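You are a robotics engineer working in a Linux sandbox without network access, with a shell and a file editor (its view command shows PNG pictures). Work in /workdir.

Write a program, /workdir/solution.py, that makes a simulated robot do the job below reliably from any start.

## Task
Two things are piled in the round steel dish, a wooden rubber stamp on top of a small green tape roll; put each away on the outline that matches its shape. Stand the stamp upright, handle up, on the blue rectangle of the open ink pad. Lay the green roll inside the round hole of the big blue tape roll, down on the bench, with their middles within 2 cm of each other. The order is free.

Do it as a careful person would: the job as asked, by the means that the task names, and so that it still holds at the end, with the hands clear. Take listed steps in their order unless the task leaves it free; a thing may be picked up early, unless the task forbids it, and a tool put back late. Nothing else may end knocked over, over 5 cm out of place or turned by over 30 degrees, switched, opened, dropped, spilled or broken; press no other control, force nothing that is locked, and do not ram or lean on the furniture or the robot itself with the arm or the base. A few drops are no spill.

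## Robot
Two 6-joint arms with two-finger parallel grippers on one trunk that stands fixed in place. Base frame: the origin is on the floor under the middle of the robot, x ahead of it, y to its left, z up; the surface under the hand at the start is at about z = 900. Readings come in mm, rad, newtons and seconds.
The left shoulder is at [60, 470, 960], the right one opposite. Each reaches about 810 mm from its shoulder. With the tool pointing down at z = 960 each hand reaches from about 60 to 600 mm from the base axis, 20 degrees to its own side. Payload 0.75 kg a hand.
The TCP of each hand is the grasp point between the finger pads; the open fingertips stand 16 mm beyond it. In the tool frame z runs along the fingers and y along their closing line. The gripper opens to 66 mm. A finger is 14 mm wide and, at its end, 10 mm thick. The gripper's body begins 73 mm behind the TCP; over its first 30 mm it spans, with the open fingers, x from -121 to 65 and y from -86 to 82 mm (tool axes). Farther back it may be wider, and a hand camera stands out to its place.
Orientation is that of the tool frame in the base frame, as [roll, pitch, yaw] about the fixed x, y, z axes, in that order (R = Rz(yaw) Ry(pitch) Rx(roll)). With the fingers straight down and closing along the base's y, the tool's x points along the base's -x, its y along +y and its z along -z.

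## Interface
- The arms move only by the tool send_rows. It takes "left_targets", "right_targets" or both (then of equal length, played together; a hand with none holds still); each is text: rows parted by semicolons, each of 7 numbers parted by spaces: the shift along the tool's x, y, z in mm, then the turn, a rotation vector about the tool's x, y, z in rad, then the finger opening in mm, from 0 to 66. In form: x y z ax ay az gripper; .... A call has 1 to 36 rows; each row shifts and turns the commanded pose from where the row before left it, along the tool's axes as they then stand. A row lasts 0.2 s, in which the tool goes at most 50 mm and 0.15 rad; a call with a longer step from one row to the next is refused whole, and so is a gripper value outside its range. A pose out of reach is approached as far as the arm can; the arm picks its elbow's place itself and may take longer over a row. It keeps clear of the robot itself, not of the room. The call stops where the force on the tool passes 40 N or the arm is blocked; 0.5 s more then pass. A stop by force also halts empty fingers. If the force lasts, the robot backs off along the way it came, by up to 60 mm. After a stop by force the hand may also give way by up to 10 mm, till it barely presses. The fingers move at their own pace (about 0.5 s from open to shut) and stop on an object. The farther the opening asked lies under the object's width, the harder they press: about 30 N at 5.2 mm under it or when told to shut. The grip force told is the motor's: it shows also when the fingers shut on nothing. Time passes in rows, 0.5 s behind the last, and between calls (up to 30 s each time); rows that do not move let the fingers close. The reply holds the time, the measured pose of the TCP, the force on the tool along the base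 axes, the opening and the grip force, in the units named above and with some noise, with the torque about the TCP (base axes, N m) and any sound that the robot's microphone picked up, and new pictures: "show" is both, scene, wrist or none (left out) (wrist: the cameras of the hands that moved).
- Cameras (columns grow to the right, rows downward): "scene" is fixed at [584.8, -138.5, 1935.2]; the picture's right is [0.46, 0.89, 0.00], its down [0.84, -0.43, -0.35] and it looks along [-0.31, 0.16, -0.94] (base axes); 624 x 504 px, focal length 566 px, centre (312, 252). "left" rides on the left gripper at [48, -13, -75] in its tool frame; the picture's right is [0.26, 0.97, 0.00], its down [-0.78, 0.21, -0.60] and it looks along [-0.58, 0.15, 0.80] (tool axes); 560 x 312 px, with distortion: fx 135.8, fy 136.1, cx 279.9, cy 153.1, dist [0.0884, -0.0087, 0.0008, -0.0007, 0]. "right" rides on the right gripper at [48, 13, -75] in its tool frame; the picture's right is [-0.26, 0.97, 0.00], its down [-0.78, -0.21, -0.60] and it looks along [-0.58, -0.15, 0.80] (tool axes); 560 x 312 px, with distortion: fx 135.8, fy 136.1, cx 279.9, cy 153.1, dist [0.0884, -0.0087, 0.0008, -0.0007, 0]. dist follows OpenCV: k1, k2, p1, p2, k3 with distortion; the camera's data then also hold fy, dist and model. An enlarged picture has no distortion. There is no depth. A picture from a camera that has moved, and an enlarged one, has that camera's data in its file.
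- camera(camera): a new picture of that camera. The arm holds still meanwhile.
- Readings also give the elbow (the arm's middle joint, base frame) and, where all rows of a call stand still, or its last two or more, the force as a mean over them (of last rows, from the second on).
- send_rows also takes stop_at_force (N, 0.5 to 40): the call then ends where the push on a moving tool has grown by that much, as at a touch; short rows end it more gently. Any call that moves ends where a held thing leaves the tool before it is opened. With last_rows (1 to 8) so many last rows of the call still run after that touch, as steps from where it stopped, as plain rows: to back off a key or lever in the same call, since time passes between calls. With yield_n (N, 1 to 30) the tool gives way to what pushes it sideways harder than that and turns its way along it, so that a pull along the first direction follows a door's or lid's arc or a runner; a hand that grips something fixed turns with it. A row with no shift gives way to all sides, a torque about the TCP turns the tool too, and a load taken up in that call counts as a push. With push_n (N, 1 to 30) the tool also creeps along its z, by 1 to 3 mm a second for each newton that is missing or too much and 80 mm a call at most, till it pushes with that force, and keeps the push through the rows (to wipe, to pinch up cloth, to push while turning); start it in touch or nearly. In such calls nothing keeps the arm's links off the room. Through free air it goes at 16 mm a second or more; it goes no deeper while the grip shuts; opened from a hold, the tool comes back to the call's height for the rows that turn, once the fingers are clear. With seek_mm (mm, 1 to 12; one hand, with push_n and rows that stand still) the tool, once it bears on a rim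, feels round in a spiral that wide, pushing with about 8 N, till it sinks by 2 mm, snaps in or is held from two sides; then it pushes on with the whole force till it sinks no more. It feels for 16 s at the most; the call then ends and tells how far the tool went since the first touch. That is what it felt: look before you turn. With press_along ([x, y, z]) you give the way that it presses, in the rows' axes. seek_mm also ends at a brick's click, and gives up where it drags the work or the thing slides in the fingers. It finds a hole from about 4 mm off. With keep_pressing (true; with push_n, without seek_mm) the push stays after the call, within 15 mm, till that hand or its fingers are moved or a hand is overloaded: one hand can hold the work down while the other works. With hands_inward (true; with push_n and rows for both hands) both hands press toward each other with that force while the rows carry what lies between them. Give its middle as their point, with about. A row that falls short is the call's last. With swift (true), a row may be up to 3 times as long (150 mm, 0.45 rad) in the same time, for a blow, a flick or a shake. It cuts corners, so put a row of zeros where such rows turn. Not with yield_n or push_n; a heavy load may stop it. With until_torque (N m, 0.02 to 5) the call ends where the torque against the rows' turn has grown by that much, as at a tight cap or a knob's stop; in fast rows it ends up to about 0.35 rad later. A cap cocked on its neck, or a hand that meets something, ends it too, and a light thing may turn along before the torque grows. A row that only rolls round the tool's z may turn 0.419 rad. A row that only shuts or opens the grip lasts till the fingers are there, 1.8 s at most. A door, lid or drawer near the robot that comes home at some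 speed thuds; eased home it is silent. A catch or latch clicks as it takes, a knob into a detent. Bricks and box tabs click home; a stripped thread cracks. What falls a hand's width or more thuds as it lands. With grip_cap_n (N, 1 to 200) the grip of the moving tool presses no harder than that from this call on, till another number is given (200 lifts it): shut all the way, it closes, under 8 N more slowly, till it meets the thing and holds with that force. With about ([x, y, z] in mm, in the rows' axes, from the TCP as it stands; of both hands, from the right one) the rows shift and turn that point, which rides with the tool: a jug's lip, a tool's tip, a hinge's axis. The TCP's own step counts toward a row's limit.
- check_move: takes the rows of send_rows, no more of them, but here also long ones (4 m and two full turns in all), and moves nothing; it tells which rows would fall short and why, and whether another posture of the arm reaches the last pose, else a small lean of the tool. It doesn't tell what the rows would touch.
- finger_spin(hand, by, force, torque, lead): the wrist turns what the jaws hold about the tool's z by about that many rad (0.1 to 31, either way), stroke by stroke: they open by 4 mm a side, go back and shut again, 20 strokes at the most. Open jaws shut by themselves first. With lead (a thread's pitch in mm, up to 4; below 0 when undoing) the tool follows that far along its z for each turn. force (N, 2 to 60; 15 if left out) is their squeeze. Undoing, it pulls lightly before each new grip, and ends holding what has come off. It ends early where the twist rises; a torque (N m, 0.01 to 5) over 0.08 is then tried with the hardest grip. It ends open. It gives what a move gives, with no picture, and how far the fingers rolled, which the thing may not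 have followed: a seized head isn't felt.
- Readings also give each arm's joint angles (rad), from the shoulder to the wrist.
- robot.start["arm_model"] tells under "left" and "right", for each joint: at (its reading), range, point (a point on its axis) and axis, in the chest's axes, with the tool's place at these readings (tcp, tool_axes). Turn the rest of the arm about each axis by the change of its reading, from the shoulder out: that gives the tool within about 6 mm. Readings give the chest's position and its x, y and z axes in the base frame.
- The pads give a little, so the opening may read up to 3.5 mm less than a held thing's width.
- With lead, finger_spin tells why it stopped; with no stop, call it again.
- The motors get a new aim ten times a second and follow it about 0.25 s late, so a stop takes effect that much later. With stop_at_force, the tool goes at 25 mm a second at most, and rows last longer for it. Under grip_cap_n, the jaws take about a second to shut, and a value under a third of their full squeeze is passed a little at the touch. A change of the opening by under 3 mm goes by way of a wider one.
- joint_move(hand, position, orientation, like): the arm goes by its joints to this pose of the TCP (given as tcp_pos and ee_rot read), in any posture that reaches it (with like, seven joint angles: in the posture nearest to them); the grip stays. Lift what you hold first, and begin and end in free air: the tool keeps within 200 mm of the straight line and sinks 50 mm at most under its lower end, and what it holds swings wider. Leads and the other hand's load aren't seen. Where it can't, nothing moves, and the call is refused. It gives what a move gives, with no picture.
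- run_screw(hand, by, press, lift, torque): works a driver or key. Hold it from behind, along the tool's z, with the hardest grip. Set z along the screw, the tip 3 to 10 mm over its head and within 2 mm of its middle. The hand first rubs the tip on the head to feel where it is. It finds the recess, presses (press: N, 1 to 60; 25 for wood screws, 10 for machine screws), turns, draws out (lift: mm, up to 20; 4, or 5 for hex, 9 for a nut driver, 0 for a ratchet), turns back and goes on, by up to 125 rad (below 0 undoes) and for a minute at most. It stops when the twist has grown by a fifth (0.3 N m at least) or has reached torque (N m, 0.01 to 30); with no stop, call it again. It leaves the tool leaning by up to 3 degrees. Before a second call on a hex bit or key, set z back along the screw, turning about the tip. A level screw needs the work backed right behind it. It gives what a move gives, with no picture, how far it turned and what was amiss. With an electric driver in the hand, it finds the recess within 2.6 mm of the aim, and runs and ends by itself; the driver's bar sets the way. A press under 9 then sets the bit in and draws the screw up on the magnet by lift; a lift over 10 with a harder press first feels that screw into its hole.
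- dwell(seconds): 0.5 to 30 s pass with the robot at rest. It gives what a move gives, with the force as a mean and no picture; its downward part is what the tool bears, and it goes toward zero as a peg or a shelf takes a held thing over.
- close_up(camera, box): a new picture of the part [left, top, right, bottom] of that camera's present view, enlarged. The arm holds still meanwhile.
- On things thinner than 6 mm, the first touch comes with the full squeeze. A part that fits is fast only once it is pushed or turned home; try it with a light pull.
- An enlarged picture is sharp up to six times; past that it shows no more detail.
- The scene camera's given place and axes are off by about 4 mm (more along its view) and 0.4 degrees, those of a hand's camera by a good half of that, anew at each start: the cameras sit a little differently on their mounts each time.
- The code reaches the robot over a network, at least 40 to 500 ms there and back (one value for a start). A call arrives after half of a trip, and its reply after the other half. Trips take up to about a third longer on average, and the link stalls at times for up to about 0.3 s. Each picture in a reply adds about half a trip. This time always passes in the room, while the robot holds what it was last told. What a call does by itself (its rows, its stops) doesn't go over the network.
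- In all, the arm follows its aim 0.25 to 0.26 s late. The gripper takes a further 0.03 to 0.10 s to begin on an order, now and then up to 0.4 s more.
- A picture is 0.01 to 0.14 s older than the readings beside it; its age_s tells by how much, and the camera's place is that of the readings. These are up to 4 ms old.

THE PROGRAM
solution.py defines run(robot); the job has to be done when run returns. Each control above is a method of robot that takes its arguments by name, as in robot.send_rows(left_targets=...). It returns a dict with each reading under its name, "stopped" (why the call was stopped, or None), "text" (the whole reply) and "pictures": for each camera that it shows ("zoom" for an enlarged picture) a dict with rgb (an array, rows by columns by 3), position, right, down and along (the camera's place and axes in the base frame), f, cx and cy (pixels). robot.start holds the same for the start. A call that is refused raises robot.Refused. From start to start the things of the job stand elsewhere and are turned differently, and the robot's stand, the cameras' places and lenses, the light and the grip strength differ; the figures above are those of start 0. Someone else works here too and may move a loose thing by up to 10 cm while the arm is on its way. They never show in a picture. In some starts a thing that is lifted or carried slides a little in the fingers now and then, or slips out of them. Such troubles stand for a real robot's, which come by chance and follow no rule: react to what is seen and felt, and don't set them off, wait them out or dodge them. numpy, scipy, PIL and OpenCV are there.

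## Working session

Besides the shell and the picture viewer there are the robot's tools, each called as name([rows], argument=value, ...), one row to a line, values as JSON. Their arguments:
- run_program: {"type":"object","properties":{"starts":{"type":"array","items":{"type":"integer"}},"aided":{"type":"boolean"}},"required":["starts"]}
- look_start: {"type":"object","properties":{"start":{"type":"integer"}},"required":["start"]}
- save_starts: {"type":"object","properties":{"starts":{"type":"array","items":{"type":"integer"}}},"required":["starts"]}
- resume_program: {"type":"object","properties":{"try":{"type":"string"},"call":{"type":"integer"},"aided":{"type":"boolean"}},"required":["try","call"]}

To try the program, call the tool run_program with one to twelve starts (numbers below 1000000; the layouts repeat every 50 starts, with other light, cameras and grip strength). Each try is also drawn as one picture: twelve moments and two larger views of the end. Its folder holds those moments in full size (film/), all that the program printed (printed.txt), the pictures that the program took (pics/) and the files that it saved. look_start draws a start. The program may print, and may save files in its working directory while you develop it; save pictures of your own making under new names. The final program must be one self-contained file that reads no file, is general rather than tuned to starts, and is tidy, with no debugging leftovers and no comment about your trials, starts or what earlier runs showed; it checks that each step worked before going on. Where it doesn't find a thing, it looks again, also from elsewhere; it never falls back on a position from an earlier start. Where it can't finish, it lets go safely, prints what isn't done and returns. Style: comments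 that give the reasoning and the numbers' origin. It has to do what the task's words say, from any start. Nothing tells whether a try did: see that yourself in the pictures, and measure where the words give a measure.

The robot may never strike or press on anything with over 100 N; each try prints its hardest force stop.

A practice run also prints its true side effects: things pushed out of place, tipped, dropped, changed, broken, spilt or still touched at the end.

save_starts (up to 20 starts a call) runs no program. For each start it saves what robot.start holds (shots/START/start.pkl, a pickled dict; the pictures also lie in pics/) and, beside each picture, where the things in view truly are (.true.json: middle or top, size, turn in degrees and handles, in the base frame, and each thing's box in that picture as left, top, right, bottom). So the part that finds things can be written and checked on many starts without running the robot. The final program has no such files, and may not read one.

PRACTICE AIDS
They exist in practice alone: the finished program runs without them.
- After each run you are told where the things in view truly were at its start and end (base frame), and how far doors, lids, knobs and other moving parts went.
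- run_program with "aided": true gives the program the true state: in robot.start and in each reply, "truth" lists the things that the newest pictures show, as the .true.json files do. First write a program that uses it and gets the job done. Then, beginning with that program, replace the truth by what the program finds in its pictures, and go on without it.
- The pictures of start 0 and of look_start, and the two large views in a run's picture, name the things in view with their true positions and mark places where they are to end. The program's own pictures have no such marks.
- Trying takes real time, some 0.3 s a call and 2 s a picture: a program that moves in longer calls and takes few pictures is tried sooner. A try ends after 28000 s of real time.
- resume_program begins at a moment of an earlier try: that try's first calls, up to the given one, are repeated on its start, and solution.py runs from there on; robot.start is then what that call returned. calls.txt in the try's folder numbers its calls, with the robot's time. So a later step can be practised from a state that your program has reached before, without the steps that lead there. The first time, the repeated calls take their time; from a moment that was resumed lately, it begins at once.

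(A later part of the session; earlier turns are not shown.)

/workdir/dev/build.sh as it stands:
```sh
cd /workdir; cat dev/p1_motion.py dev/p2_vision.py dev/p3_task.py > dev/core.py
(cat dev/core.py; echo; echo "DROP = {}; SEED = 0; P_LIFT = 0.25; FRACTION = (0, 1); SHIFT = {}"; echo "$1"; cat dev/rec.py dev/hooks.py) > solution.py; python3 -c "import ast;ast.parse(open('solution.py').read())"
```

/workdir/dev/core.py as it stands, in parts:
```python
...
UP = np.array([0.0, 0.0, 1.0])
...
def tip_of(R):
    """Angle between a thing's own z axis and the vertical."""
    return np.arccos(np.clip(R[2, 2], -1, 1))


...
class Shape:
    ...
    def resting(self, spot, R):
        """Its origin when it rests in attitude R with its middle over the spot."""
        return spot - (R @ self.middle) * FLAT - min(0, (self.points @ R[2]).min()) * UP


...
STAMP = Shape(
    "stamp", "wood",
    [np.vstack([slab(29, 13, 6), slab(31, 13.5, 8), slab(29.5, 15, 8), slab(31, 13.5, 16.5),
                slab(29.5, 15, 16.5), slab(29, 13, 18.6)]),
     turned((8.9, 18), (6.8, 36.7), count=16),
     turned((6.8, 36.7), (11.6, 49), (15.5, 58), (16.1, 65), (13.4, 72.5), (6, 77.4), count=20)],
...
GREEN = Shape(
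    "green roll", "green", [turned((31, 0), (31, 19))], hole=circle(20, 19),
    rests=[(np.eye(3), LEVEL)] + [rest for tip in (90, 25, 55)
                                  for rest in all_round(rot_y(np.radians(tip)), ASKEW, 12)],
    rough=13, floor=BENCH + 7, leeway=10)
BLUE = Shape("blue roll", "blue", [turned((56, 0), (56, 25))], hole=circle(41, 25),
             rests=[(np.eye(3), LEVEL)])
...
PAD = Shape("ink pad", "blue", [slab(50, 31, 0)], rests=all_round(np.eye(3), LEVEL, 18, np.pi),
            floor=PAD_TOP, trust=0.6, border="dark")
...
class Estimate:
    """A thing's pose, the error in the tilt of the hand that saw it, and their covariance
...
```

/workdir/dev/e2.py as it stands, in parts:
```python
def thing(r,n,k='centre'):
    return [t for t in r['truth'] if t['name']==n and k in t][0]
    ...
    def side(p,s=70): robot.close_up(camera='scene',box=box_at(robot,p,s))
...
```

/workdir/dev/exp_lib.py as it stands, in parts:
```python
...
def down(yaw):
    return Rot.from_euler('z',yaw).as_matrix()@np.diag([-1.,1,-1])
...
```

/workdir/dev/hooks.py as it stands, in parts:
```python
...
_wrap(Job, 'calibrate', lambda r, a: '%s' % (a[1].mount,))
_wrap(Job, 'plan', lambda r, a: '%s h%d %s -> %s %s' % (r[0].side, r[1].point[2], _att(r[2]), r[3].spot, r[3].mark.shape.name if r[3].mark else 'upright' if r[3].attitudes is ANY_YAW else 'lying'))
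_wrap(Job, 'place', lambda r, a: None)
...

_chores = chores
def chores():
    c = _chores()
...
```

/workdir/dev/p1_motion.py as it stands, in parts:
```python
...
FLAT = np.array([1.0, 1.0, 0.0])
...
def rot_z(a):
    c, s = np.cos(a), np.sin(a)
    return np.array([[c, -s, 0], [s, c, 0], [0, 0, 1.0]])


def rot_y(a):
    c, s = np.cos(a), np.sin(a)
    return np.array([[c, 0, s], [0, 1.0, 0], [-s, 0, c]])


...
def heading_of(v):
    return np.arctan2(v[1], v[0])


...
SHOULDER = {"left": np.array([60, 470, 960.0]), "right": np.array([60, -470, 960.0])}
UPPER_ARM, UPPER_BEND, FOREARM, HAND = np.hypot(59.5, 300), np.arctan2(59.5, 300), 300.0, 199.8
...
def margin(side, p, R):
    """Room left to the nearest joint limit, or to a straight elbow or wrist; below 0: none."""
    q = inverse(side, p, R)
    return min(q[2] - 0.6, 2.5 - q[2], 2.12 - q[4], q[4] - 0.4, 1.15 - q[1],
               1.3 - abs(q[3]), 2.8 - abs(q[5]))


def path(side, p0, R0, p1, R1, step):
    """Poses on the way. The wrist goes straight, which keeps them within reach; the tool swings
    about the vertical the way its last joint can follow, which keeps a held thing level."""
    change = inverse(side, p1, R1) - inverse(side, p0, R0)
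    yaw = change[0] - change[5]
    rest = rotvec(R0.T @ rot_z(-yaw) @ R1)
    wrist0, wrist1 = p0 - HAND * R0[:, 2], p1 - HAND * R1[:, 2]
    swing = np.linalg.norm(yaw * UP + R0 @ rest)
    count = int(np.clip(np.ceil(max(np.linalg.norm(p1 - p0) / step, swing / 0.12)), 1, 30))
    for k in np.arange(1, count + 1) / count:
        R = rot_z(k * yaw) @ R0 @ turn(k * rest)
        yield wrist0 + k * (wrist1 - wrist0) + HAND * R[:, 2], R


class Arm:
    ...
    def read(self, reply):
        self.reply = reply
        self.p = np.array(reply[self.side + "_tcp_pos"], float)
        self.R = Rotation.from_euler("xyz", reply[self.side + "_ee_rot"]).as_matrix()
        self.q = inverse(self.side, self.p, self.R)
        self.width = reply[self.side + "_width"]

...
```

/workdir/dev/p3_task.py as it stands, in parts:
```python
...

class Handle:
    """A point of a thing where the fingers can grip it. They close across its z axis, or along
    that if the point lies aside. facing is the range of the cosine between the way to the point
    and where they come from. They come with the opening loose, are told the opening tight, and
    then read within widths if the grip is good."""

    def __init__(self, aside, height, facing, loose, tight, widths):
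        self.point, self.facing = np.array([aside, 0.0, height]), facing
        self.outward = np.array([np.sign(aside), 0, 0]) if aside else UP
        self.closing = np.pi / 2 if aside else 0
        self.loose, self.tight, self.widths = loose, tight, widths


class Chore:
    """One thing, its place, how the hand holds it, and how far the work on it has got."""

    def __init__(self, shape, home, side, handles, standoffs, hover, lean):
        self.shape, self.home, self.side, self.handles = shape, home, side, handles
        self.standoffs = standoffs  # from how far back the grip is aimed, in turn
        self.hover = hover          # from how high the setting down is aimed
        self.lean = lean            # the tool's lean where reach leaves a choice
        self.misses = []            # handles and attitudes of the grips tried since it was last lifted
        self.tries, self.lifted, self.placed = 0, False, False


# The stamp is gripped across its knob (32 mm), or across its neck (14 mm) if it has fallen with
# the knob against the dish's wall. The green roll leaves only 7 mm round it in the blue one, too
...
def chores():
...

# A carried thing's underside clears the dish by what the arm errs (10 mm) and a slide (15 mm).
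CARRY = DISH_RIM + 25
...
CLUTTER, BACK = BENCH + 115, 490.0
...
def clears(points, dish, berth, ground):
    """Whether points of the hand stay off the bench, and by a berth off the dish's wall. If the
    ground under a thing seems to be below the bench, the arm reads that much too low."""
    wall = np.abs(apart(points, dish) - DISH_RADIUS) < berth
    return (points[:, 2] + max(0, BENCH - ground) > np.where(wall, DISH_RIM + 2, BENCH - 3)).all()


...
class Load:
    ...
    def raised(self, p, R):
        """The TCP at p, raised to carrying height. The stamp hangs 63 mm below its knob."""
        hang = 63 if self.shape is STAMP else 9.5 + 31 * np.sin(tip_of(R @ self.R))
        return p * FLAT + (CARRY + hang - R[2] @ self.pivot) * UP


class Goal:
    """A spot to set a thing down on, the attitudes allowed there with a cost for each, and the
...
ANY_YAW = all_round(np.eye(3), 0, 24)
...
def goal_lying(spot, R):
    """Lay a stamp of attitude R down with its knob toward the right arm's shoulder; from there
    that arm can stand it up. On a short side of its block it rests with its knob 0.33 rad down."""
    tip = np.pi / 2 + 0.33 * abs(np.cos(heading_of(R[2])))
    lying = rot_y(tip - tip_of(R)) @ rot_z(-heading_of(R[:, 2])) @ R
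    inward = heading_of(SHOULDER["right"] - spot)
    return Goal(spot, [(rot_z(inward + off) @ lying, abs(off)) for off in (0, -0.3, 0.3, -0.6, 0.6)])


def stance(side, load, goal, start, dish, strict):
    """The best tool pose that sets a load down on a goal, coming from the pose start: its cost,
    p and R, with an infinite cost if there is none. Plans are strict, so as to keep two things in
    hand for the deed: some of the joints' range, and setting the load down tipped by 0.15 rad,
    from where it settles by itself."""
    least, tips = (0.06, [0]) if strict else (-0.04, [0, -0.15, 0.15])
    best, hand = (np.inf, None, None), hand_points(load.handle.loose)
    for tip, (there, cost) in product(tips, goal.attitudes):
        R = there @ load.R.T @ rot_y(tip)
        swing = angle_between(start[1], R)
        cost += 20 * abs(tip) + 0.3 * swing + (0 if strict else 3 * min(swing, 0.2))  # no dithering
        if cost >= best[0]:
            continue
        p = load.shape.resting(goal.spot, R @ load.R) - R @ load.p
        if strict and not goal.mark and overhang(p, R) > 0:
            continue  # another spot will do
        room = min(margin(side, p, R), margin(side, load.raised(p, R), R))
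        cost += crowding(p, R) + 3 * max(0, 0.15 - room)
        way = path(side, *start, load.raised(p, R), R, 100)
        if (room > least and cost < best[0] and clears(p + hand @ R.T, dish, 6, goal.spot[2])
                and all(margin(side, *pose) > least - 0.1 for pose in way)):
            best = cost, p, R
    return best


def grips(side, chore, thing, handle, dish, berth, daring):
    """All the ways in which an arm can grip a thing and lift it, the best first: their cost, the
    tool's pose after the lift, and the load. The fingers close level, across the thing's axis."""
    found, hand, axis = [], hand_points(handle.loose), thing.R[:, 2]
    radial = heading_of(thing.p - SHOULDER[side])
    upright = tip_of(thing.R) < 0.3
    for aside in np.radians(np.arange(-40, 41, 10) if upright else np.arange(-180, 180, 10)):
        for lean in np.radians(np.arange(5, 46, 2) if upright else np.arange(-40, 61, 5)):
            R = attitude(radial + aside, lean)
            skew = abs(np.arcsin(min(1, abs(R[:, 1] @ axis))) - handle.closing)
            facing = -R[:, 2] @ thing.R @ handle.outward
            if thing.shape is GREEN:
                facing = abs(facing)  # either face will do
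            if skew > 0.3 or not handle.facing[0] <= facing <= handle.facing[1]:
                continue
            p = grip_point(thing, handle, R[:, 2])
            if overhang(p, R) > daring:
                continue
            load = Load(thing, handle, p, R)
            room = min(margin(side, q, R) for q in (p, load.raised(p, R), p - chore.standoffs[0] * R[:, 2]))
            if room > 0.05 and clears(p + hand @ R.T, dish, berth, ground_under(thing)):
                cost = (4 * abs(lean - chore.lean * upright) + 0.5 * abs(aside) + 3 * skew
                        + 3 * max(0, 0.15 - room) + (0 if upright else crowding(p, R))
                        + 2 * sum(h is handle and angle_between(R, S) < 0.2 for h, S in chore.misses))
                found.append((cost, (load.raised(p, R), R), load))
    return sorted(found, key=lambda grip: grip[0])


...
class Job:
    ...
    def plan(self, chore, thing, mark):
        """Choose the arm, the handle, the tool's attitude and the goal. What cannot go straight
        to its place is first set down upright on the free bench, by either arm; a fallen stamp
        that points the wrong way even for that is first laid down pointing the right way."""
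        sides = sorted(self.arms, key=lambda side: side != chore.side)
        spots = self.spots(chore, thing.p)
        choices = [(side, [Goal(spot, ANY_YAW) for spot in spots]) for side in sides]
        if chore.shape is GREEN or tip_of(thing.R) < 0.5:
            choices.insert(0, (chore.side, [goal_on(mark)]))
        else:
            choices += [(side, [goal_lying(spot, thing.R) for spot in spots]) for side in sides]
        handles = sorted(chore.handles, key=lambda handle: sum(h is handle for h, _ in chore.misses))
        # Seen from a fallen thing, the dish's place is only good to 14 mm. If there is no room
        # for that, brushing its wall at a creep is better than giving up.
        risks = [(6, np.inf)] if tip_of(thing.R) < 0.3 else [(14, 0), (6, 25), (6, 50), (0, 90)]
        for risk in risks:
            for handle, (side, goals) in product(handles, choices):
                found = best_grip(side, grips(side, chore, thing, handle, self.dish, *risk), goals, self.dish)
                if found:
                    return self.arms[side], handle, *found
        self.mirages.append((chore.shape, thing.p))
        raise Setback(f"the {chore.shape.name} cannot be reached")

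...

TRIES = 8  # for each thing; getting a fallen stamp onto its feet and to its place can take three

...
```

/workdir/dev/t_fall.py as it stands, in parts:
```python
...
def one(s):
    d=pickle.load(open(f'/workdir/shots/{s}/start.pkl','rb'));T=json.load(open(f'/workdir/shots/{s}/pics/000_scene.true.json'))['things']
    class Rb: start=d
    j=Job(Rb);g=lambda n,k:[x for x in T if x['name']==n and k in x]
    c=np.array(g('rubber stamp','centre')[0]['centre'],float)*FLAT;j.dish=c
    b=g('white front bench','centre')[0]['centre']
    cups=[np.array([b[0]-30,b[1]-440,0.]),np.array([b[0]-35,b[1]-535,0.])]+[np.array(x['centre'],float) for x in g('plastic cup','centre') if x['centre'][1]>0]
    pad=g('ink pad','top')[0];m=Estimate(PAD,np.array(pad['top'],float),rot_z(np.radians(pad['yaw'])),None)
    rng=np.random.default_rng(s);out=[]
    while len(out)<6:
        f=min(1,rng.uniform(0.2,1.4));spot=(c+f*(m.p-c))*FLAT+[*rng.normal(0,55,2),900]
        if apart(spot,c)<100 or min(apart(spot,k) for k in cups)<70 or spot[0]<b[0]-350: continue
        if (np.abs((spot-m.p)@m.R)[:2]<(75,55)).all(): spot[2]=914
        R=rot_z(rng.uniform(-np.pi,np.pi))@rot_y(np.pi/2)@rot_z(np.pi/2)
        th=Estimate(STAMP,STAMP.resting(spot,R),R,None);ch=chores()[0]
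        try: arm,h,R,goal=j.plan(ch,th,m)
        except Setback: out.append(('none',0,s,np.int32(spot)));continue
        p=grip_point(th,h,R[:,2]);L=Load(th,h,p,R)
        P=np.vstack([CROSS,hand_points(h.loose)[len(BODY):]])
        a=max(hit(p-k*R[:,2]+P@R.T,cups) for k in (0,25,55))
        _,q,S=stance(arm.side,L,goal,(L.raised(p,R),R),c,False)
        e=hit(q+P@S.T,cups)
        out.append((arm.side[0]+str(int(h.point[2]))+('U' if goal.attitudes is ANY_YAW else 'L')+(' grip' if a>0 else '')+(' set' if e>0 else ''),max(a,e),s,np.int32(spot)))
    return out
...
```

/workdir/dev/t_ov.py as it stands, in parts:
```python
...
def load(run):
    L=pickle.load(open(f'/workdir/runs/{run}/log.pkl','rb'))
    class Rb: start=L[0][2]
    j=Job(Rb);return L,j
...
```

```bash
cd /workdir; for s in 35 31 39 14; do echo "== $s"; dev/s 019_start$s "see_load|follow stamp" | awk '/DROP/{f=1} f' | grep -v "green\|tape\|h9 lean .. toward -[456]. nose -[456]" | head -48 | cut -c1-84; done
```

```text
== 35
 ** DROP stamp call 1 row 7 of 18
 T stamp [456, -176, 916] -84 89
 !! place what was held is no longer in the fingers
locate stamp p [422.5 -180.2 923.6] yaw 95 tip 89.4 ax 5 s 0.79
plan right h35 lean 20 toward 9 nose 9 -> [310. -155. 900.] lying
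follow stamp p [410.1 -178.5 911. ] yaw 96 tip 90.6 ax 6 s 0.53
 T stamp [485, -220, 916] -81 89
 !! attempt the stamp is not where it was seen
 T stamp [498, -241, 916] -80 89
locate stamp p [464.1 -249. 916.5] yaw 99 tip 86.3 ax 9 s 0.78
plan right h63 lean 20 toward 9 nose 9 -> [420. -425. 900.] lying
follow stamp p [452.6 -247.1 912.5] yaw 100 tip 91.8 ax 10 s 0.60
follow stamp p [458.9 -250.6 911.3] yaw 99 tip 89.1 ax 9 s 0.62
follow stamp p [459.1 -250.7 911.7] yaw 99 tip 89.2 ax 9 s 0.61
creep -10.6
 !! attempt the fingers did not get down to the stamp
locate stamp p [463.8 -248.5 922.2] yaw 99 tip 91.6 ax 9 s 0.78
plan right h63 lean 15 toward -1 nose 179 -> [310. -155. 900.] lying
follow stamp p [454.3 -246.9 916.8] yaw 100 tip 98.6 ax 9 s 0.70
follow stamp p [455.8 -248.8 912.8] yaw 99 tip 95 ax 9 s 0.79
creep -5.3
 T stamp [498, -237, 1047] -76 90
see_load handle [-2.6 -0.7 5. ] axis [52.5 -15.4 17. ]
 T stamp [311, -155, 1041] 142 89
see_load handle [-1.4 -0.8 5.3] axis [52.2 -16. 17.5]
 T stamp [312, -154, 943] 141 88
see_load handle [-1.4 -0.9 5.6] axis [52.1 -16.1 17.5]
 T stamp [311, -155, 916] 142 90
creep 2.8
 T stamp [312, -155, 916] 142 89
locate stamp p [344.6 -123.1 919. ] yaw -38 tip 91.7 ax -128 s 0.87
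plan right h9 lean 30 toward 131 nose 131 -> [420. -480. 900.] lying
follow stamp p [333.4 -116.6 923.1] yaw -37 tip 89.7 ax -127 s 0.61
follow stamp p [337. -117.9 918.8] yaw -37 tip 90.1 ax -127 s 0.64
follow stamp p [337.4 -118. 919.1] yaw -37 tip 90.1 ax -127 s 0.65
 T stamp [310, -153, 916] 142 89
creep 0.5
 T stamp [313, -142, 1034] 129 89
see_load handle [-0.9 -0.3 3.4] axis [9.9 56.1 -6. ]
 T stamp [426, -482, 1034] 41 90
see_load handle [-0.9 -0.3 3.4] axis [9.9 56.1 -6. ]
 T stamp [422, -477, 939] 41 90
see_load handle [-0.9 -0.3 3.4] axis [9.9 56.1 -6. ]
 T stamp [424, -478, 916] 42 90
creep -1.8
 T stamp [425, -477, 916] 42 89
locate stamp p [457.8 -496.7 911.6] yaw -137 tip 89.7 ax 133 s 0.76
plan right h63 lean 25 toward -44 nose 136 -> [320. -465. 900.] upright
== 31
 ** DROP stamp call 1 row 16 of 24
 T stamp [344, -294, 919] -121 99
 !! place what was held is no longer in the fingers
locate stamp p [370.8 -308.1 918. ] yaw -121 tip 99.3 ax 148 s 0.73
plan right h9 lean 35 toward 58 nose -122 -> [325. -140. 900.] lying
follow stamp p [380.8 -314.7 927.7] yaw -124 tip 97.7 ax 145 s 0.75
follow stamp p [381.1 -315.5 927.4] yaw -124 tip 97.9 ax 145 s 0.61
 T stamp [344, -293, 919] -121 100
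creep -1.1
 T stamp [346, -300, 1032] -119 91
see_load handle [-1.1 0.5 -5.9] axis [-3.7 -56.6 8.1]
 T stamp [332, -148, 1033] -53 82
see_load handle [-1.1 0.5 -5.9] axis [-3.7 -56.6 8.1]
 T stamp [331, -148, 941] -53 82
see_load handle [-1.1 0.5 -5.9] axis [-3.7 -56.6 8.1]
 T stamp [331, -146, 924] -52 82
creep -6.5
 T stamp [331, -147, 916] -50 89
locate stamp p [356.3 -113.9 917.6] yaw -50 tip 91.4 ax -140 s 0.79
plan right h63 lean 25 toward 30 nose -150 -> [430. -215. 900.] upright
follow stamp p [356.5 -109.7 916.4] yaw -50 tip 92.4 ax -140 s 0.83
follow stamp p [361.4 -119.1 914.2] yaw -52 tip 91.4 ax -141 s 0.91
follow stamp p [360.9 -120.2 916.1] yaw -52 tip 91.4 ax -142 s 0.92
creep -1
 T stamp [332, -149, 1040] -53 89
see_load handle [-0.5 -0. 4.3] axis [-52.1 7.6 -22.6]
 T sample dish [525, -48, 925] -46 0
 T stamp [430, -208, 1023] 30 4
see_load handle [-1.8 -0. 5.2] axis [-52.3 7.2 -22.3]
 T stamp [433, -210, 971] 29 5
see_load handle [-1.8 0.1 5.1] axis [-52.2 7.5 -22.4]
 T stamp [435, -211, 940] 30 5
creep 10.1
 T stamp [436, -213, 939] 30 0
locate stamp p [429.8 -205.1 893.5] yaw 30 tip 0.6 ax -80 s 0.97
plan right h63 lean 5 toward 36 nose 36 -> [409. -386.5 913.3] ink pad
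follow stamp p [436.3 -207.3 895.4] yaw 28 tip 0.2 ax -26 s 0.91
follow stamp p [434.6 -211.3 894.5] yaw 27 tip 0.8 ax 27 s 0.91
creep 0.8
 T stamp [437, -214, 1018] 29 0
see_load handle [-1.1 -0.4 -12.3] axis [-2.9 -1.8 -57.2]
 T stamp [406, -390, 1018] 52 3
see_load handle [-0.4 -0.5 -12.3] axis [-2.9 -2.3 -57.2]
 T stamp [413, -393, 979] 52 2
see_load handle [-1.2 -0.8 -12. ] axis [-3.3 -2.1 -57.2]
 T stamp [417, -391, 953] 51 0
creep 0.5
plan right h9 lean 29 toward 43 nose 43 -> [310. 120. 900.] upright
== 39
 ** DROP stamp call 1 row 10 of 18
 T stamp [404, -127, 919] 158 101
 !! place what was held is no longer in the fingers
locate stamp p [387.2 -167.3 924.7] yaw 158 tip 101.4 ax 69 s 0.85
plan right h35 lean 5 toward 73 nose -107 -> [375. -300. 900.] lying
follow stamp p [388.8 -165. 923.2] yaw 158 tip 102.4 ax 68 s 0.78
follow stamp p [388.3 -167.1 922.9] yaw 158 tip 102.8 ax 68 s 0.76
 T stamp [405, -125, 919] 160 101
creep -9.7
 !! attempt the fingers did not get down to the stamp
 T stamp [408, -127, 919] 159 100
locate stamp p [392.5 -165.2 904.5] yaw 158 tip 62.9 ax 67 s 0.74
plan right h63 lean 20 toward 53 nose 53 -> [400. -355. 900.] upright
follow stamp p [396.1 -166.8 921. ] yaw 157 tip 101 ax 69 s 0.74
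plan right h9 lean 35 toward 152 nose -28 -> [375. -305. 900.] lying
follow stamp p [392.5 -165.6 921.4] yaw 155 tip 85.9 ax 65 s 0.54
 !! attempt the stamp is not where it was seen
locate stamp p [393.4 -168.1 924.6] yaw 159 tip 100.9 ax 70 s 0.88
plan right h63 lean 0 toward 72 nose 72 -> [400. -355. 900.] lying
follow stamp p [393.6 -167.3 921.9] yaw 156 tip 100.4 ax 67 s 0.71
follow stamp p [395.2 -166. 921.8] yaw 156 tip 100 ax 68 s 0.80
 T stamp [409, -127, 919] 159 100
creep -9.1
 !! attempt the fingers did not get down to the stamp
locate stamp p [394.1 -168.3 925.9] yaw 160 tip 100.9 ax 71 s 0.88
plan right h9 lean 30 toward 152 nose -28 -> [380. -305. 900.] lying
follow stamp p [385.7 -164.5 903.5] yaw 152 tip 81.6 ax 62 s 0.57
plan right h9 lean 20 toward -17 nose -17 -> [400. -355. 900.] lying
follow stamp p [399.9 -173.3 911.4] yaw 165 tip 90.1 ax 75 s 0.61
follow stamp p [404.2 -170.7 912. ] yaw 166 tip 88.7 ax 76 s 0.58
follow stamp p [404. -170.3 912.1] yaw 166 tip 88.9 ax 76 s 0.62
 T stamp [409, -127, 919] 161 100
creep -4.2
 T stamp [412, -127, 1047] 163 89
see_load handle [3.3 -2.2 2.2] axis [-0. 57.3 -0.1]
 T stamp [400, -356, 1038] -71 92
see_load handle [3.2 -2.4 2.8] axis [-0.3 57.3 -0.3]
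 T stamp [400, -357, 941] -71 92
see_load handle [3.2 -2.5 2.5] axis [-0.1 57.3 -0.2]
 T stamp [400, -356, 916] -72 92
creep 1.2
 T stamp [400, -354, 916] -73 89
locate stamp p [438.1 -347.2 917.8] yaw -73 tip 90.3 ax -163 s 0.88
plan right h63 lean 10 toward 18 nose 18 -> [380. -285. 900.] lying
follow stamp p [442.2 -344.6 909.1] yaw -73 tip 89.3 ax -163 s 0.85
 T stamp [416, -404, 916] -79 89
follow stamp p [458.5 -402.2 912.1] yaw -80 tip 89.7 ax -170 s 0.75
plan right h63 lean 15 toward 10 nose 10 -> [380. -285. 900.] lying
== 14
 ** DROP stamp call 1 row 14 of 21
 T sample dish [416, 54, 925] -92 0
 T stamp [460, -54, 916] 69 89
 !! place what was held is no longer in the fingers
locate stamp p [424.9 -23.5 918.1] yaw 69 tip 92.1 ax -21 s 0.79
plan right h9 lean 20 toward 71 nose 71 -> [420. -305. 900.] lying
follow stamp p [424.3 -45.7 905.4] yaw 73 tip 88.4 ax -17 s 0.67
follow stamp p [419.4 -48.6 902.8] yaw 73 tip 90.4 ax -17 s 0.70
follow stamp p [418.7 -46.2 906.1] yaw 72 tip 90.8 ax -18 s 0.67
creep -4.8
 T stamp [451, -154, 923] 84 109
locate stamp p [412.4 -143.7 924.1] yaw 83 tip 109.5 ax -7 s 0.62
 !! plan the stamp cannot be reached
 !! attempt the stamp cannot be reached
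 !! locate the stamp is nowhere to be seen
 !! attempt the stamp is nowhere to be seen
locate stamp p [408.1 -170.4 924.8] yaw 86 tip 110.8 ax -7 s 0.69
plan right h63 lean 5 toward -179 nose -179 -> [370. -310. 900.] lying
follow stamp p [412.1 -161.2 934.4] yaw 86 tip 112.5 ax -6 s 0.78
 !! plan the stamp cannot be reached
 !! attempt the stamp cannot be reached
 !! locate the stamp is nowhere to be seen
 !! attempt the stamp is nowhere to be seen
 !! locate the stamp is nowhere to be seen
 !! attempt the stamp is nowhere to be seen
 !! locate the stamp is nowhere to be seen
 !! attempt the stamp is nowhere to be seen
creep 0.9
 T sample dish [413, 51, 925] -92 0
see_load handle [-2.5 0.4 10.1] axis [-17.5 1.7 -54.5]
see_load handle [-2.3 0.3 10. ] axis [-17.1 1.6 -54.7]
see_load handle [-1.8 0.4 9.5] axis [-17.2 1.2 -54.6]
creep -0.8
```

```bash
cd /workdir; python3 - <<'E'
import pickle,numpy as np
from scipy.spatial.transform import Rotation
for run,name in (('019_start31','steel sample dish'),):
    L=pickle.load(open(f'runs/{run}/log.pkl','rb'))
    for i,(n,k,o) in enumerate(L):
        t=[(x['name'][:5],x['centre']) for x in o.get('truth') or [] if x['name'] in (name,'insulating tape') and 'centre' in x]
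        if 55<i<82 and 'right_tcp_pos' in o: print(i,n[:4],o['clock'],o['right_tcp_pos'],np.round(o['right_ee_rot'],1),o['right_elbow'],np.int32(o['right_ft_force']),t if o.get('pictures') else '')
E
ls runs/019_start31/film
```

```text
58 send 110.1 [263.4, -176.6, 1018.1] [-3.1 -0.4  0.5] [57.0, -480.6, 1264.5] [ -6 -11  -4] [('insul', [437.0, -50.0, 916.0]), ('steel', [437.0, -50.0, 925.0])]
59 send 114.0 [285.5, -163.1, 966.5] [-3.1 -0.4  0.5] [76.5, -445.5, 1263.9] [1 1 7] [('insul', [437.0, -50.0, 916.0]), ('steel', [437.0, -50.0, 925.0])]
60 send 115.0 [287.4, -167.5, 966.6] [ 3.1 -0.4  0.5] [74.8, -447.1, 1265.7] [ 7 13  0] [('insul', [437.0, -50.0, 916.0]), ('steel', [437.0, -50.0, 925.0])]
61 send 116.1 [287.5, -167.9, 966.7] [ 3.1 -0.4  0.5] [73.6, -446.0, 1263.4] [ 7 12  1] 
62 send 117.3 [300.1, -161.9, 936.9] [-3.1 -0.4  0.5] [88.1, -426.7, 1260.3] [0 1 6] 
63 send 118.1 [304.8, -160.5, 928.5] [-3.1 -0.4  0.5] [90.0, -423.2, 1259.7] [0 1 8] 
64 send 118.9 [306.5, -160.4, 925.4] [-3.1 -0.4  0.5] [91.5, -419.3, 1258.4] [0 2 7] 
65 send 119.7 [307.8, -159.4, 921.9] [-3.1 -0.4  0.5] [95.8, -415.3, 1259.7] [0 1 7] 
66 send 120.5 [309.1, -159.4, 919.9] [-3.1 -0.4  0.5] [95.5, -417.4, 1258.6] [-2  0 11] 
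67 send 121.5 [309.4, -158.3, 919.2] [-3.1 -0.4  0.5] [95.5, -417.4, 1258.6] [-2 -3  8] 
68 send 124.2 [309.6, -159.1, 1044.1] [-3.1 -0.4  0.5] [72.1, -449.2, 1266.7] [ 0  1 -9] [('insul', [437.0, -50.0, 916.0]), ('steel', [437.0, -50.0, 925.0])]
69 send 132.2 [340.5, -32.2, 985.7] [ 3.   0.5 -2.3] [130.5, -356.7, 1235.7] [ -8 -14  -2] [('insul', [437.0, -50.0, 916.0]), ('steel', [437.0, -50.0, 925.0])]
70 send 137.6 [425.6, -207.5, 1037.6] [2.8 1.1 1.8] [164.7, -305.1, 1194.4] [-10 -17  -1] [('insul', [524.0, -48.0, 916.0]), ('steel', [525.0, -48.0, 925.0])]
71 send 138.9 [426.8, -209.8, 985.3] [2.8 1.1 1.8] [176.1, -291.4, 1180.1] [1 3 6] [('insul', [524.0, -48.0, 916.0]), ('steel', [525.0, -48.0, 925.0])]
72 send 139.8 [427.6, -209.6, 978.4] [2.8 1.1 1.8] [175.9, -289.1, 1176.9] [1 4 5] 
73 send 140.6 [427.8, -210.3, 974.7] [2.8 1.1 1.8] [175.9, -289.1, 1176.9] [ 7 13  0] 
74 send 141.4 [427.5, -210.1, 973.0] [2.8 1.1 1.8] [175.9, -289.1, 1176.9] [3 5 4] 
75 send 142.2 [427.5, -210.1, 966.8] [2.8 1.1 1.8] [176.8, -283.0, 1174.3] [-1 -2  3] 
76 send 143.0 [426.1, -210.3, 964.0] [2.8 1.2 1.8] [173.9, -285.4, 1175.5] [2 3 5] 
77 send 143.8 [426.2, -210.4, 960.1] [2.8 1.1 1.8] [177.2, -282.0, 1173.0] [1 3 5] 
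78 send 144.6 [427.4, -211.2, 955.7] [2.8 1.1 1.8] [178.4, -282.3, 1172.6] [0 3 4] 
79 send 145.4 [427.4, -211.3, 953.9] [2.8 1.1 1.8] [180.0, -282.1, 1175.7] [-7 -8  5] 
80 send 146.2 [428.2, -211.1, 953.3] [2.8 1.2 1.8] [179.0, -285.1, 1169.8] [ -6 -10   9] 
81 send 146.9 [428.4, -211.0, 953.4] [2.8 1.2 1.8] [179.0, -285.1, 1169.8] [ -7 -10   5] 
00_0s.png
01_17s.png
02_37s.png
03_68s.png
04_90s.png
05_116s.png
06_148s.png
07_185s.png
08_191s.png
09_235s.png
10_277s.png
11_278s.png
```

```bash
cd /workdir; python3 - <<'E'
s=open('dev/p1_motion.py').read()
def rep(a,b):
    global s
    assert s.count(a)==1,a
    s=s.replace(a,b)
rep('''    """Poses on the way. The wrist goes straight, which keeps them within reach; the tool swings
    about the vertical the way its last joint can follow, which keeps a held thing level."""''',
'''    """Poses on the way. Seen from above the wrist goes straight, which keeps them within reach,
    while the TCP's height changes evenly. The tool swings about the vertical the way its last
    joint can follow, which keeps a held thing level."""''')
rep('''        yield wrist0 + k * (wrist1 - wrist0) + HAND * R[:, 2], R
''','''        yield wrist0 + k * (wrist1 - wrist0) + HAND * R[:, 2] * FLAT, R
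''')
rep('''    wrist0, wrist1 = p0 - HAND * R0[:, 2], p1 - HAND * R1[:, 2]
''','''    wrist0, wrist1 = p0 - HAND * R0[:, 2] * FLAT, p1 - HAND * R1[:, 2] * FLAT
''')
open('dev/p1_motion.py','w').write(s)
s=open('dev/p3_task.py').read()
rep('''        way = path(side, *start, load.raised(p, R), R, 100)
        if (room > least and cost < best[0] and clears(p + hand @ R.T, dish, 6, goal.spot[2])
                and all(margin(side, *pose) > least - 0.1 for pose in way)):
''','''        way = path(side, *start, load.raised(p, R), R, 100)
        limit = max(BACK - 40, p[0] + 30, start[0][0] + 30)  # a load must not swing in among the cups
        if (room > least and cost < best[0] and clears(p + hand @ R.T, dish, 6, goal.spot[2])
                and all(margin(side, q, S) > least - 0.1 and q[0] < limit for q, S in way)):
''')
open('dev/p3_task.py','w').write(s)
E
sh dev/build.sh ""; cat > dev/t_head.py <<'E'
exec(open('/workdir/dev/t_scene.py').read().split("def one(s)")[0])
def one(a):
    spot,short=a;spot=np.array([*spot,900.]);o=[]
    ch=chores()[0];dish=np.array([400,300,0.])
    for off in range(-180,180,20):
        hd=heading_of(spot-SHOULDER['right'])+np.radians(off)
        R=rot_z(hd)@(rot_y(np.radians(109)) if short else rot_y(np.pi/2)@rot_z(np.pi/2))
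        th=Estimate(STAMP,STAMP.resting(spot,R),R,None)
        G=grips('right',ch,th,ch.handles[0],dish,14,0)
        best=np.inf
        for c,l,L in G:
            if c<best: best=min(best,c+stance('right',L,Goal(spot,ANY_YAW),l,dish,True)[0])
        o.append('%4.1f'%best)
    return f'{str(np.int32(spot[:2])):12s}{short} '+' '.join(o)
if __name__=='__main__':
    from multiprocessing import Pool
    print(' '*14+' '.join('%4d'%k for k in range(-180,180,20)))
    for r in Pool(2).map(one,[(p,k) for k in (0,1) for p in ((400,-355),(310,-155),(420,-480),(420,-210),(320,-465),(280,-300))],1): print(r)
E
export OMP_NUM_THREADS=1; time python3 dev/t_head.py
```

```text
              -180 -160 -140 -120 -100  -80  -60  -40  -20    0   20   40   60   80  100  120  140  160
[ 400 -355] 0  inf  3.8  3.7  3.6  3.4  inf  inf  inf  inf  inf  inf  inf  4.9  3.2  3.4  3.6  3.7  3.9
[ 310 -155] 0  inf  3.8  3.7  3.5  3.4  3.2  3.0  3.0  3.3  2.9  3.3  3.0  3.0  3.2  3.4  3.5  3.7  3.8
[ 420 -480] 0  inf  3.8  3.7  3.6  4.0  inf  inf  inf  inf  inf  inf  inf  inf  inf  6.0  3.6  3.9  3.8
[ 420 -210] 0  7.1  3.7  4.6  inf  inf  inf  inf  inf  inf  inf  inf  inf  7.3  3.7  3.8  3.9  3.9  4.0
[ 320 -465] 0  inf  5.5  4.9  3.7  3.2  2.9  2.8  2.9  2.7  2.2  2.6  2.9  2.9  2.9  3.2  3.7  4.9  5.5
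[ 280 -300] 0  inf  4.8  4.1  3.6  3.2  3.0  2.9  2.9  2.6  2.2  2.6  2.9  2.9  3.0  3.2  3.6  4.1  4.8
[ 400 -355] 1  inf  7.0  7.0  7.0  6.7  inf  inf  inf  inf  inf  inf  inf  9.8  7.9  8.1  8.5  8.4  8.5
[ 310 -155] 1  inf  7.1  7.1  7.0  6.9  6.7  6.6  6.8  inf  inf  inf  6.8  6.6  6.7  6.9  7.2  7.2  7.1
[ 420 -480] 1  inf  8.5  8.2  7.4  8.8  inf  inf  inf  inf  inf  inf  inf  inf  inf 10.1  8.3  7.4  7.5
[ 420 -210] 1  inf  7.3  7.8  inf  inf  inf  inf  inf  inf  inf  inf  inf 10.2  9.0  8.4  8.5  8.4  8.5
[ 320 -465] 1  inf  inf  inf  7.1  6.5  6.2  6.2  6.3  5.9  5.3  5.9  6.3  6.1  6.2  6.4  7.1  inf  inf
[ 280 -300] 1  inf  inf  7.8  6.9  6.5  6.2  6.1  6.3  5.8  5.4  5.8  6.3  6.1  6.2  6.5  7.0  7.8  inf
real	0m23.912s
user	0m44.544s
sys	0m0.140s
```

```bash
cd /workdir; python3 - <<'E'
s=open('dev/p3_task.py').read()
def rep(a,b):
    global s
    assert s.count(a)==1,a
    s=s.replace(a,b)
i=s.index('class Handle:');j=s.index('class Chore:')
s=s[:i]+'''class Handle:
    """A point of a thing where the fingers can grip it, closing across its z axis, or else along
    it. facing is the range of the cosine between where they come from and that axis, or the side
    that the point is on. They come with the opening loose, are told the opening tight, and then
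    read within widths if the grip is good."""

    def __init__(self, x, z, facing, loose, widths, tight=0, across=True):
        self.point, self.outward = np.array([x, 0.0, z]), np.array([np.sign(x), 0, 0]) if x else UP
        self.facing, self.across = facing, across
        self.loose, self.tight, self.widths = loose, tight, widths


'''+s[j:]
i=s.index('# The stamp is gripped across its knob');j=s.index('# A carried thing')
s=s[:i]+'''# The stamp is gripped across its knob (32 mm). If it has fallen where that cannot be done, its
# neck (14 mm) will do, or an end of its block (19 by 30 mm). The green roll leaves only 7 mm
# round it in the blue one, too little for a finger, so it is held by spreading the fingers in
# its hole, within 42 degrees of its axis. A lean of 0.3 keeps the gripper's motor over any cups.
def chores():
    handles = [Handle(0, 63, (-0.35, 1), loose=56, widths=(22, 36)),
               Handle(0, 35, (-0.35, 0.35), loose=34, widths=(8, 26))]
    for x in (22, -22):
        handles += [Handle(x, 9.5, (-0.5, 0.6), loose=38, widths=(11, 23), across=False),
                    Handle(x, 11, (0.6, 1), loose=52, widths=(22, 34))]
    hole = Handle(0, 9.5, (0.74, 1), loose=0.5, widths=(6, 22), tight=45)
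    return [Chore(STAMP, PAD, "right", handles, standoffs=(110, 55), hover=25, lean=0.1),
            Chore(GREEN, BLUE, "left", [hole], standoffs=(130, 70, 38), hover=38, lean=0.3)]


'''+s[j:]
rep('''            skew = abs(np.arcsin(min(1, abs(R[:, 1] @ axis))) - handle.closing)
''','''            skew = abs(R[:, 1] @ axis) if handle.across else np.linalg.norm(R[:, 1] @ thing.R[:, :2])
''')
rep('''    """Lay a stamp of attitude R down with its knob toward the right arm's shoulder; from there
    that arm can stand it up. On a short side of its block it rests with its knob 0.33 rad down."""''',
'''    """Lay a stamp of attitude R down with its knob 2.1 rad off the right arm's line of reach; so
    that arm can stand it up almost anywhere. On a short side of its block it rests with its knob
    0.33 rad down."""''')
rep('''    inward = heading_of(SHOULDER["right"] - spot)
    return Goal(spot, [(rot_z(inward + off) @ lying, abs(off)) for off in (0, -0.3, 0.3, -0.6, 0.6)])
''','''    radial = heading_of(spot - SHOULDER["right"])
    return Goal(spot, [(rot_z(radial + way + off) @ lying, 2 * abs(off))
                       for way in (2.1, -2.1) for off in (0, -0.3, 0.3)])
''')
rep('''        handles = sorted(chore.handles, key=lambda handle: sum(h is handle for h, _ in chore.misses))
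''','''        handles = sorted(chore.handles, key=lambda handle: sum(h is handle for h, _ in chore.misses))
''')
i=s.index('        # Seen from a fallen thing');j=s.index('        for risk in risks:')
s=s[:i]+'''        # Seen from a fallen thing, the dish's place is only good to 14 mm. If there is no room for
        # that, or for keeping out from among the cups, a closer shave is better than giving up.
        risks = [(14, 0), (6, 25), (6, 50), (0, 90)]
        if tip_of(thing.R) < 0.3:
            handles, risks = chore.handles[:1], [(6, np.inf)]
'''+s[j:]
rep('TRIES = 8 ','TRIES = 12 ')
open('dev/p3_task.py','w').write(s)
h=open('dev/hooks.py').read()
h=h[:h.index('\n_chores = chores')]
h=h.replace("'%s h%d %s -> %s %s' % (r[0].side, r[1].point[2],","'%s h%d %s -> %s %s' % (r[0].side, r[1].point[2],")
open('dev/hooks.py','w').write(h)
t=open('dev/t_fall.py').read()
t=t.replace("R=rot_z(rng.uniform(-np.pi,np.pi))@rot_y(np.pi/2)@rot_z(np.pi/2)","R=rot_z(rng.uniform(-np.pi,np.pi))@(rot_y(np.pi/2)@rot_z(np.pi/2) if len(out)<4 else rot_y(np.radians(109)))")
open('dev/t_fall.py','w').write(t)
E
sh dev/build.sh "";export OMP_NUM_THREADS=1; time python3 dev/t_fall.py; python3 dev/t_plan2.py > /tmp/plan_new.txt; grep -c RELAY /tmp/plan_new.txt; head -8 /tmp/plan_new.txt
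```

```text
Counter({'r63U': 141, 'r63L': 38, 'r9L': 23, 'r35L': 19, 'r11L': 15, 'l63U': 1, 'r11L grip': 1, 'l35L': 1, 'l9L': 1})
[('r11L grip', 8, 9, [538, -180])]
0
 0 r  9/  64> 9/  82 | l 17/ -64>17/ -64    1 r 31/  56>31/ 136 | l 17/ -50>17/ -50
 2 r 17/  54>17/ 118 | l 17/ -54>17/ -54    3 r 15/  51>15/ 124 | l 21/ -55>21/ -55
 4 r  7/  55> 7/  -9 | l 17/ -60>17/ -60    5 r  7/  54> 7/ 137 | l 19/ -60>19/ -60
 6 r 21/  52>21/  47 | l 17/ -52>17/ -52    7 r  5/  60> 5/  32 | l 17/ -65>17/ -65
 8 r  5/  57> 5/ 101 | l 17/ -63>17/ -63    9 r 11/  50>11/  31 | l 25/ -56>25/ -56
10 r 15/  66>15/  79 | l 17/ -61>17/ -61   11 r 21/  62>21/ 135 | l 17/ -56>17/ -56
12 r 19/  46>19/ 128 | l 31/ -52>31/  -7   13 r 19/  59>19/ 135 | l 19/ -56>19/ -56
14 r 31/  56>31/ 142 | l 17/ -50>17/ -50   15 r 31/  56>31/ 129 | l 23/ -50>23/ -50
real	1m3.523s
user	2m3.558s
sys	0m0.767s
```

```bash
cd /workdir; python3 - <<'E'
t=open('dev/t_fall.py').read()
t=t.replace("        out.append((arm.side[0]+str(int(h.point[2]))+('U' if goal.attitudes is ANY_YAW else 'L')","""        nxt=''
        if goal.attitudes is not ANY_YAW:
            th2=Estimate(STAMP,q+S@L.p,S@L.R,None)
            try: a2,h2,_,g2=j.plan(ch,th2,m);nxt='>'+a2.side[0]+str(int(h2.point[2]))+('U' if g2.attitudes is ANY_YAW else 'L')
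            except Setback: nxt='>none'
        out.append((arm.side[0]+str(int(h.point[2]))+('U' if goal.attitudes is ANY_YAW else 'L')+nxt""")
open('dev/t_fall.py','w').write(t)
E
export OMP_NUM_THREADS=1; python3 dev/t_fall.py; sh dev/build.sh "DROP={'stamp':1}; SEED=2; P_LIFT=0; FRACTION=(.4,1)"
```

```text
Counter({'r63U': 141, 'r63L>r63U': 36, 'r9L>r63U': 21, 'r35L>r63U': 19, 'r11L>r63U': 15, 'r9L>r9L': 2, 'r63L>r63L': 1, 'l63U': 1, 'r11L>r63U grip': 1, 'l35L>r63U': 1, 'l9L>l9L': 1, 'r63L>r9L': 1})
[('r11L>r63U grip', 8, 9, [538, -180])]
```

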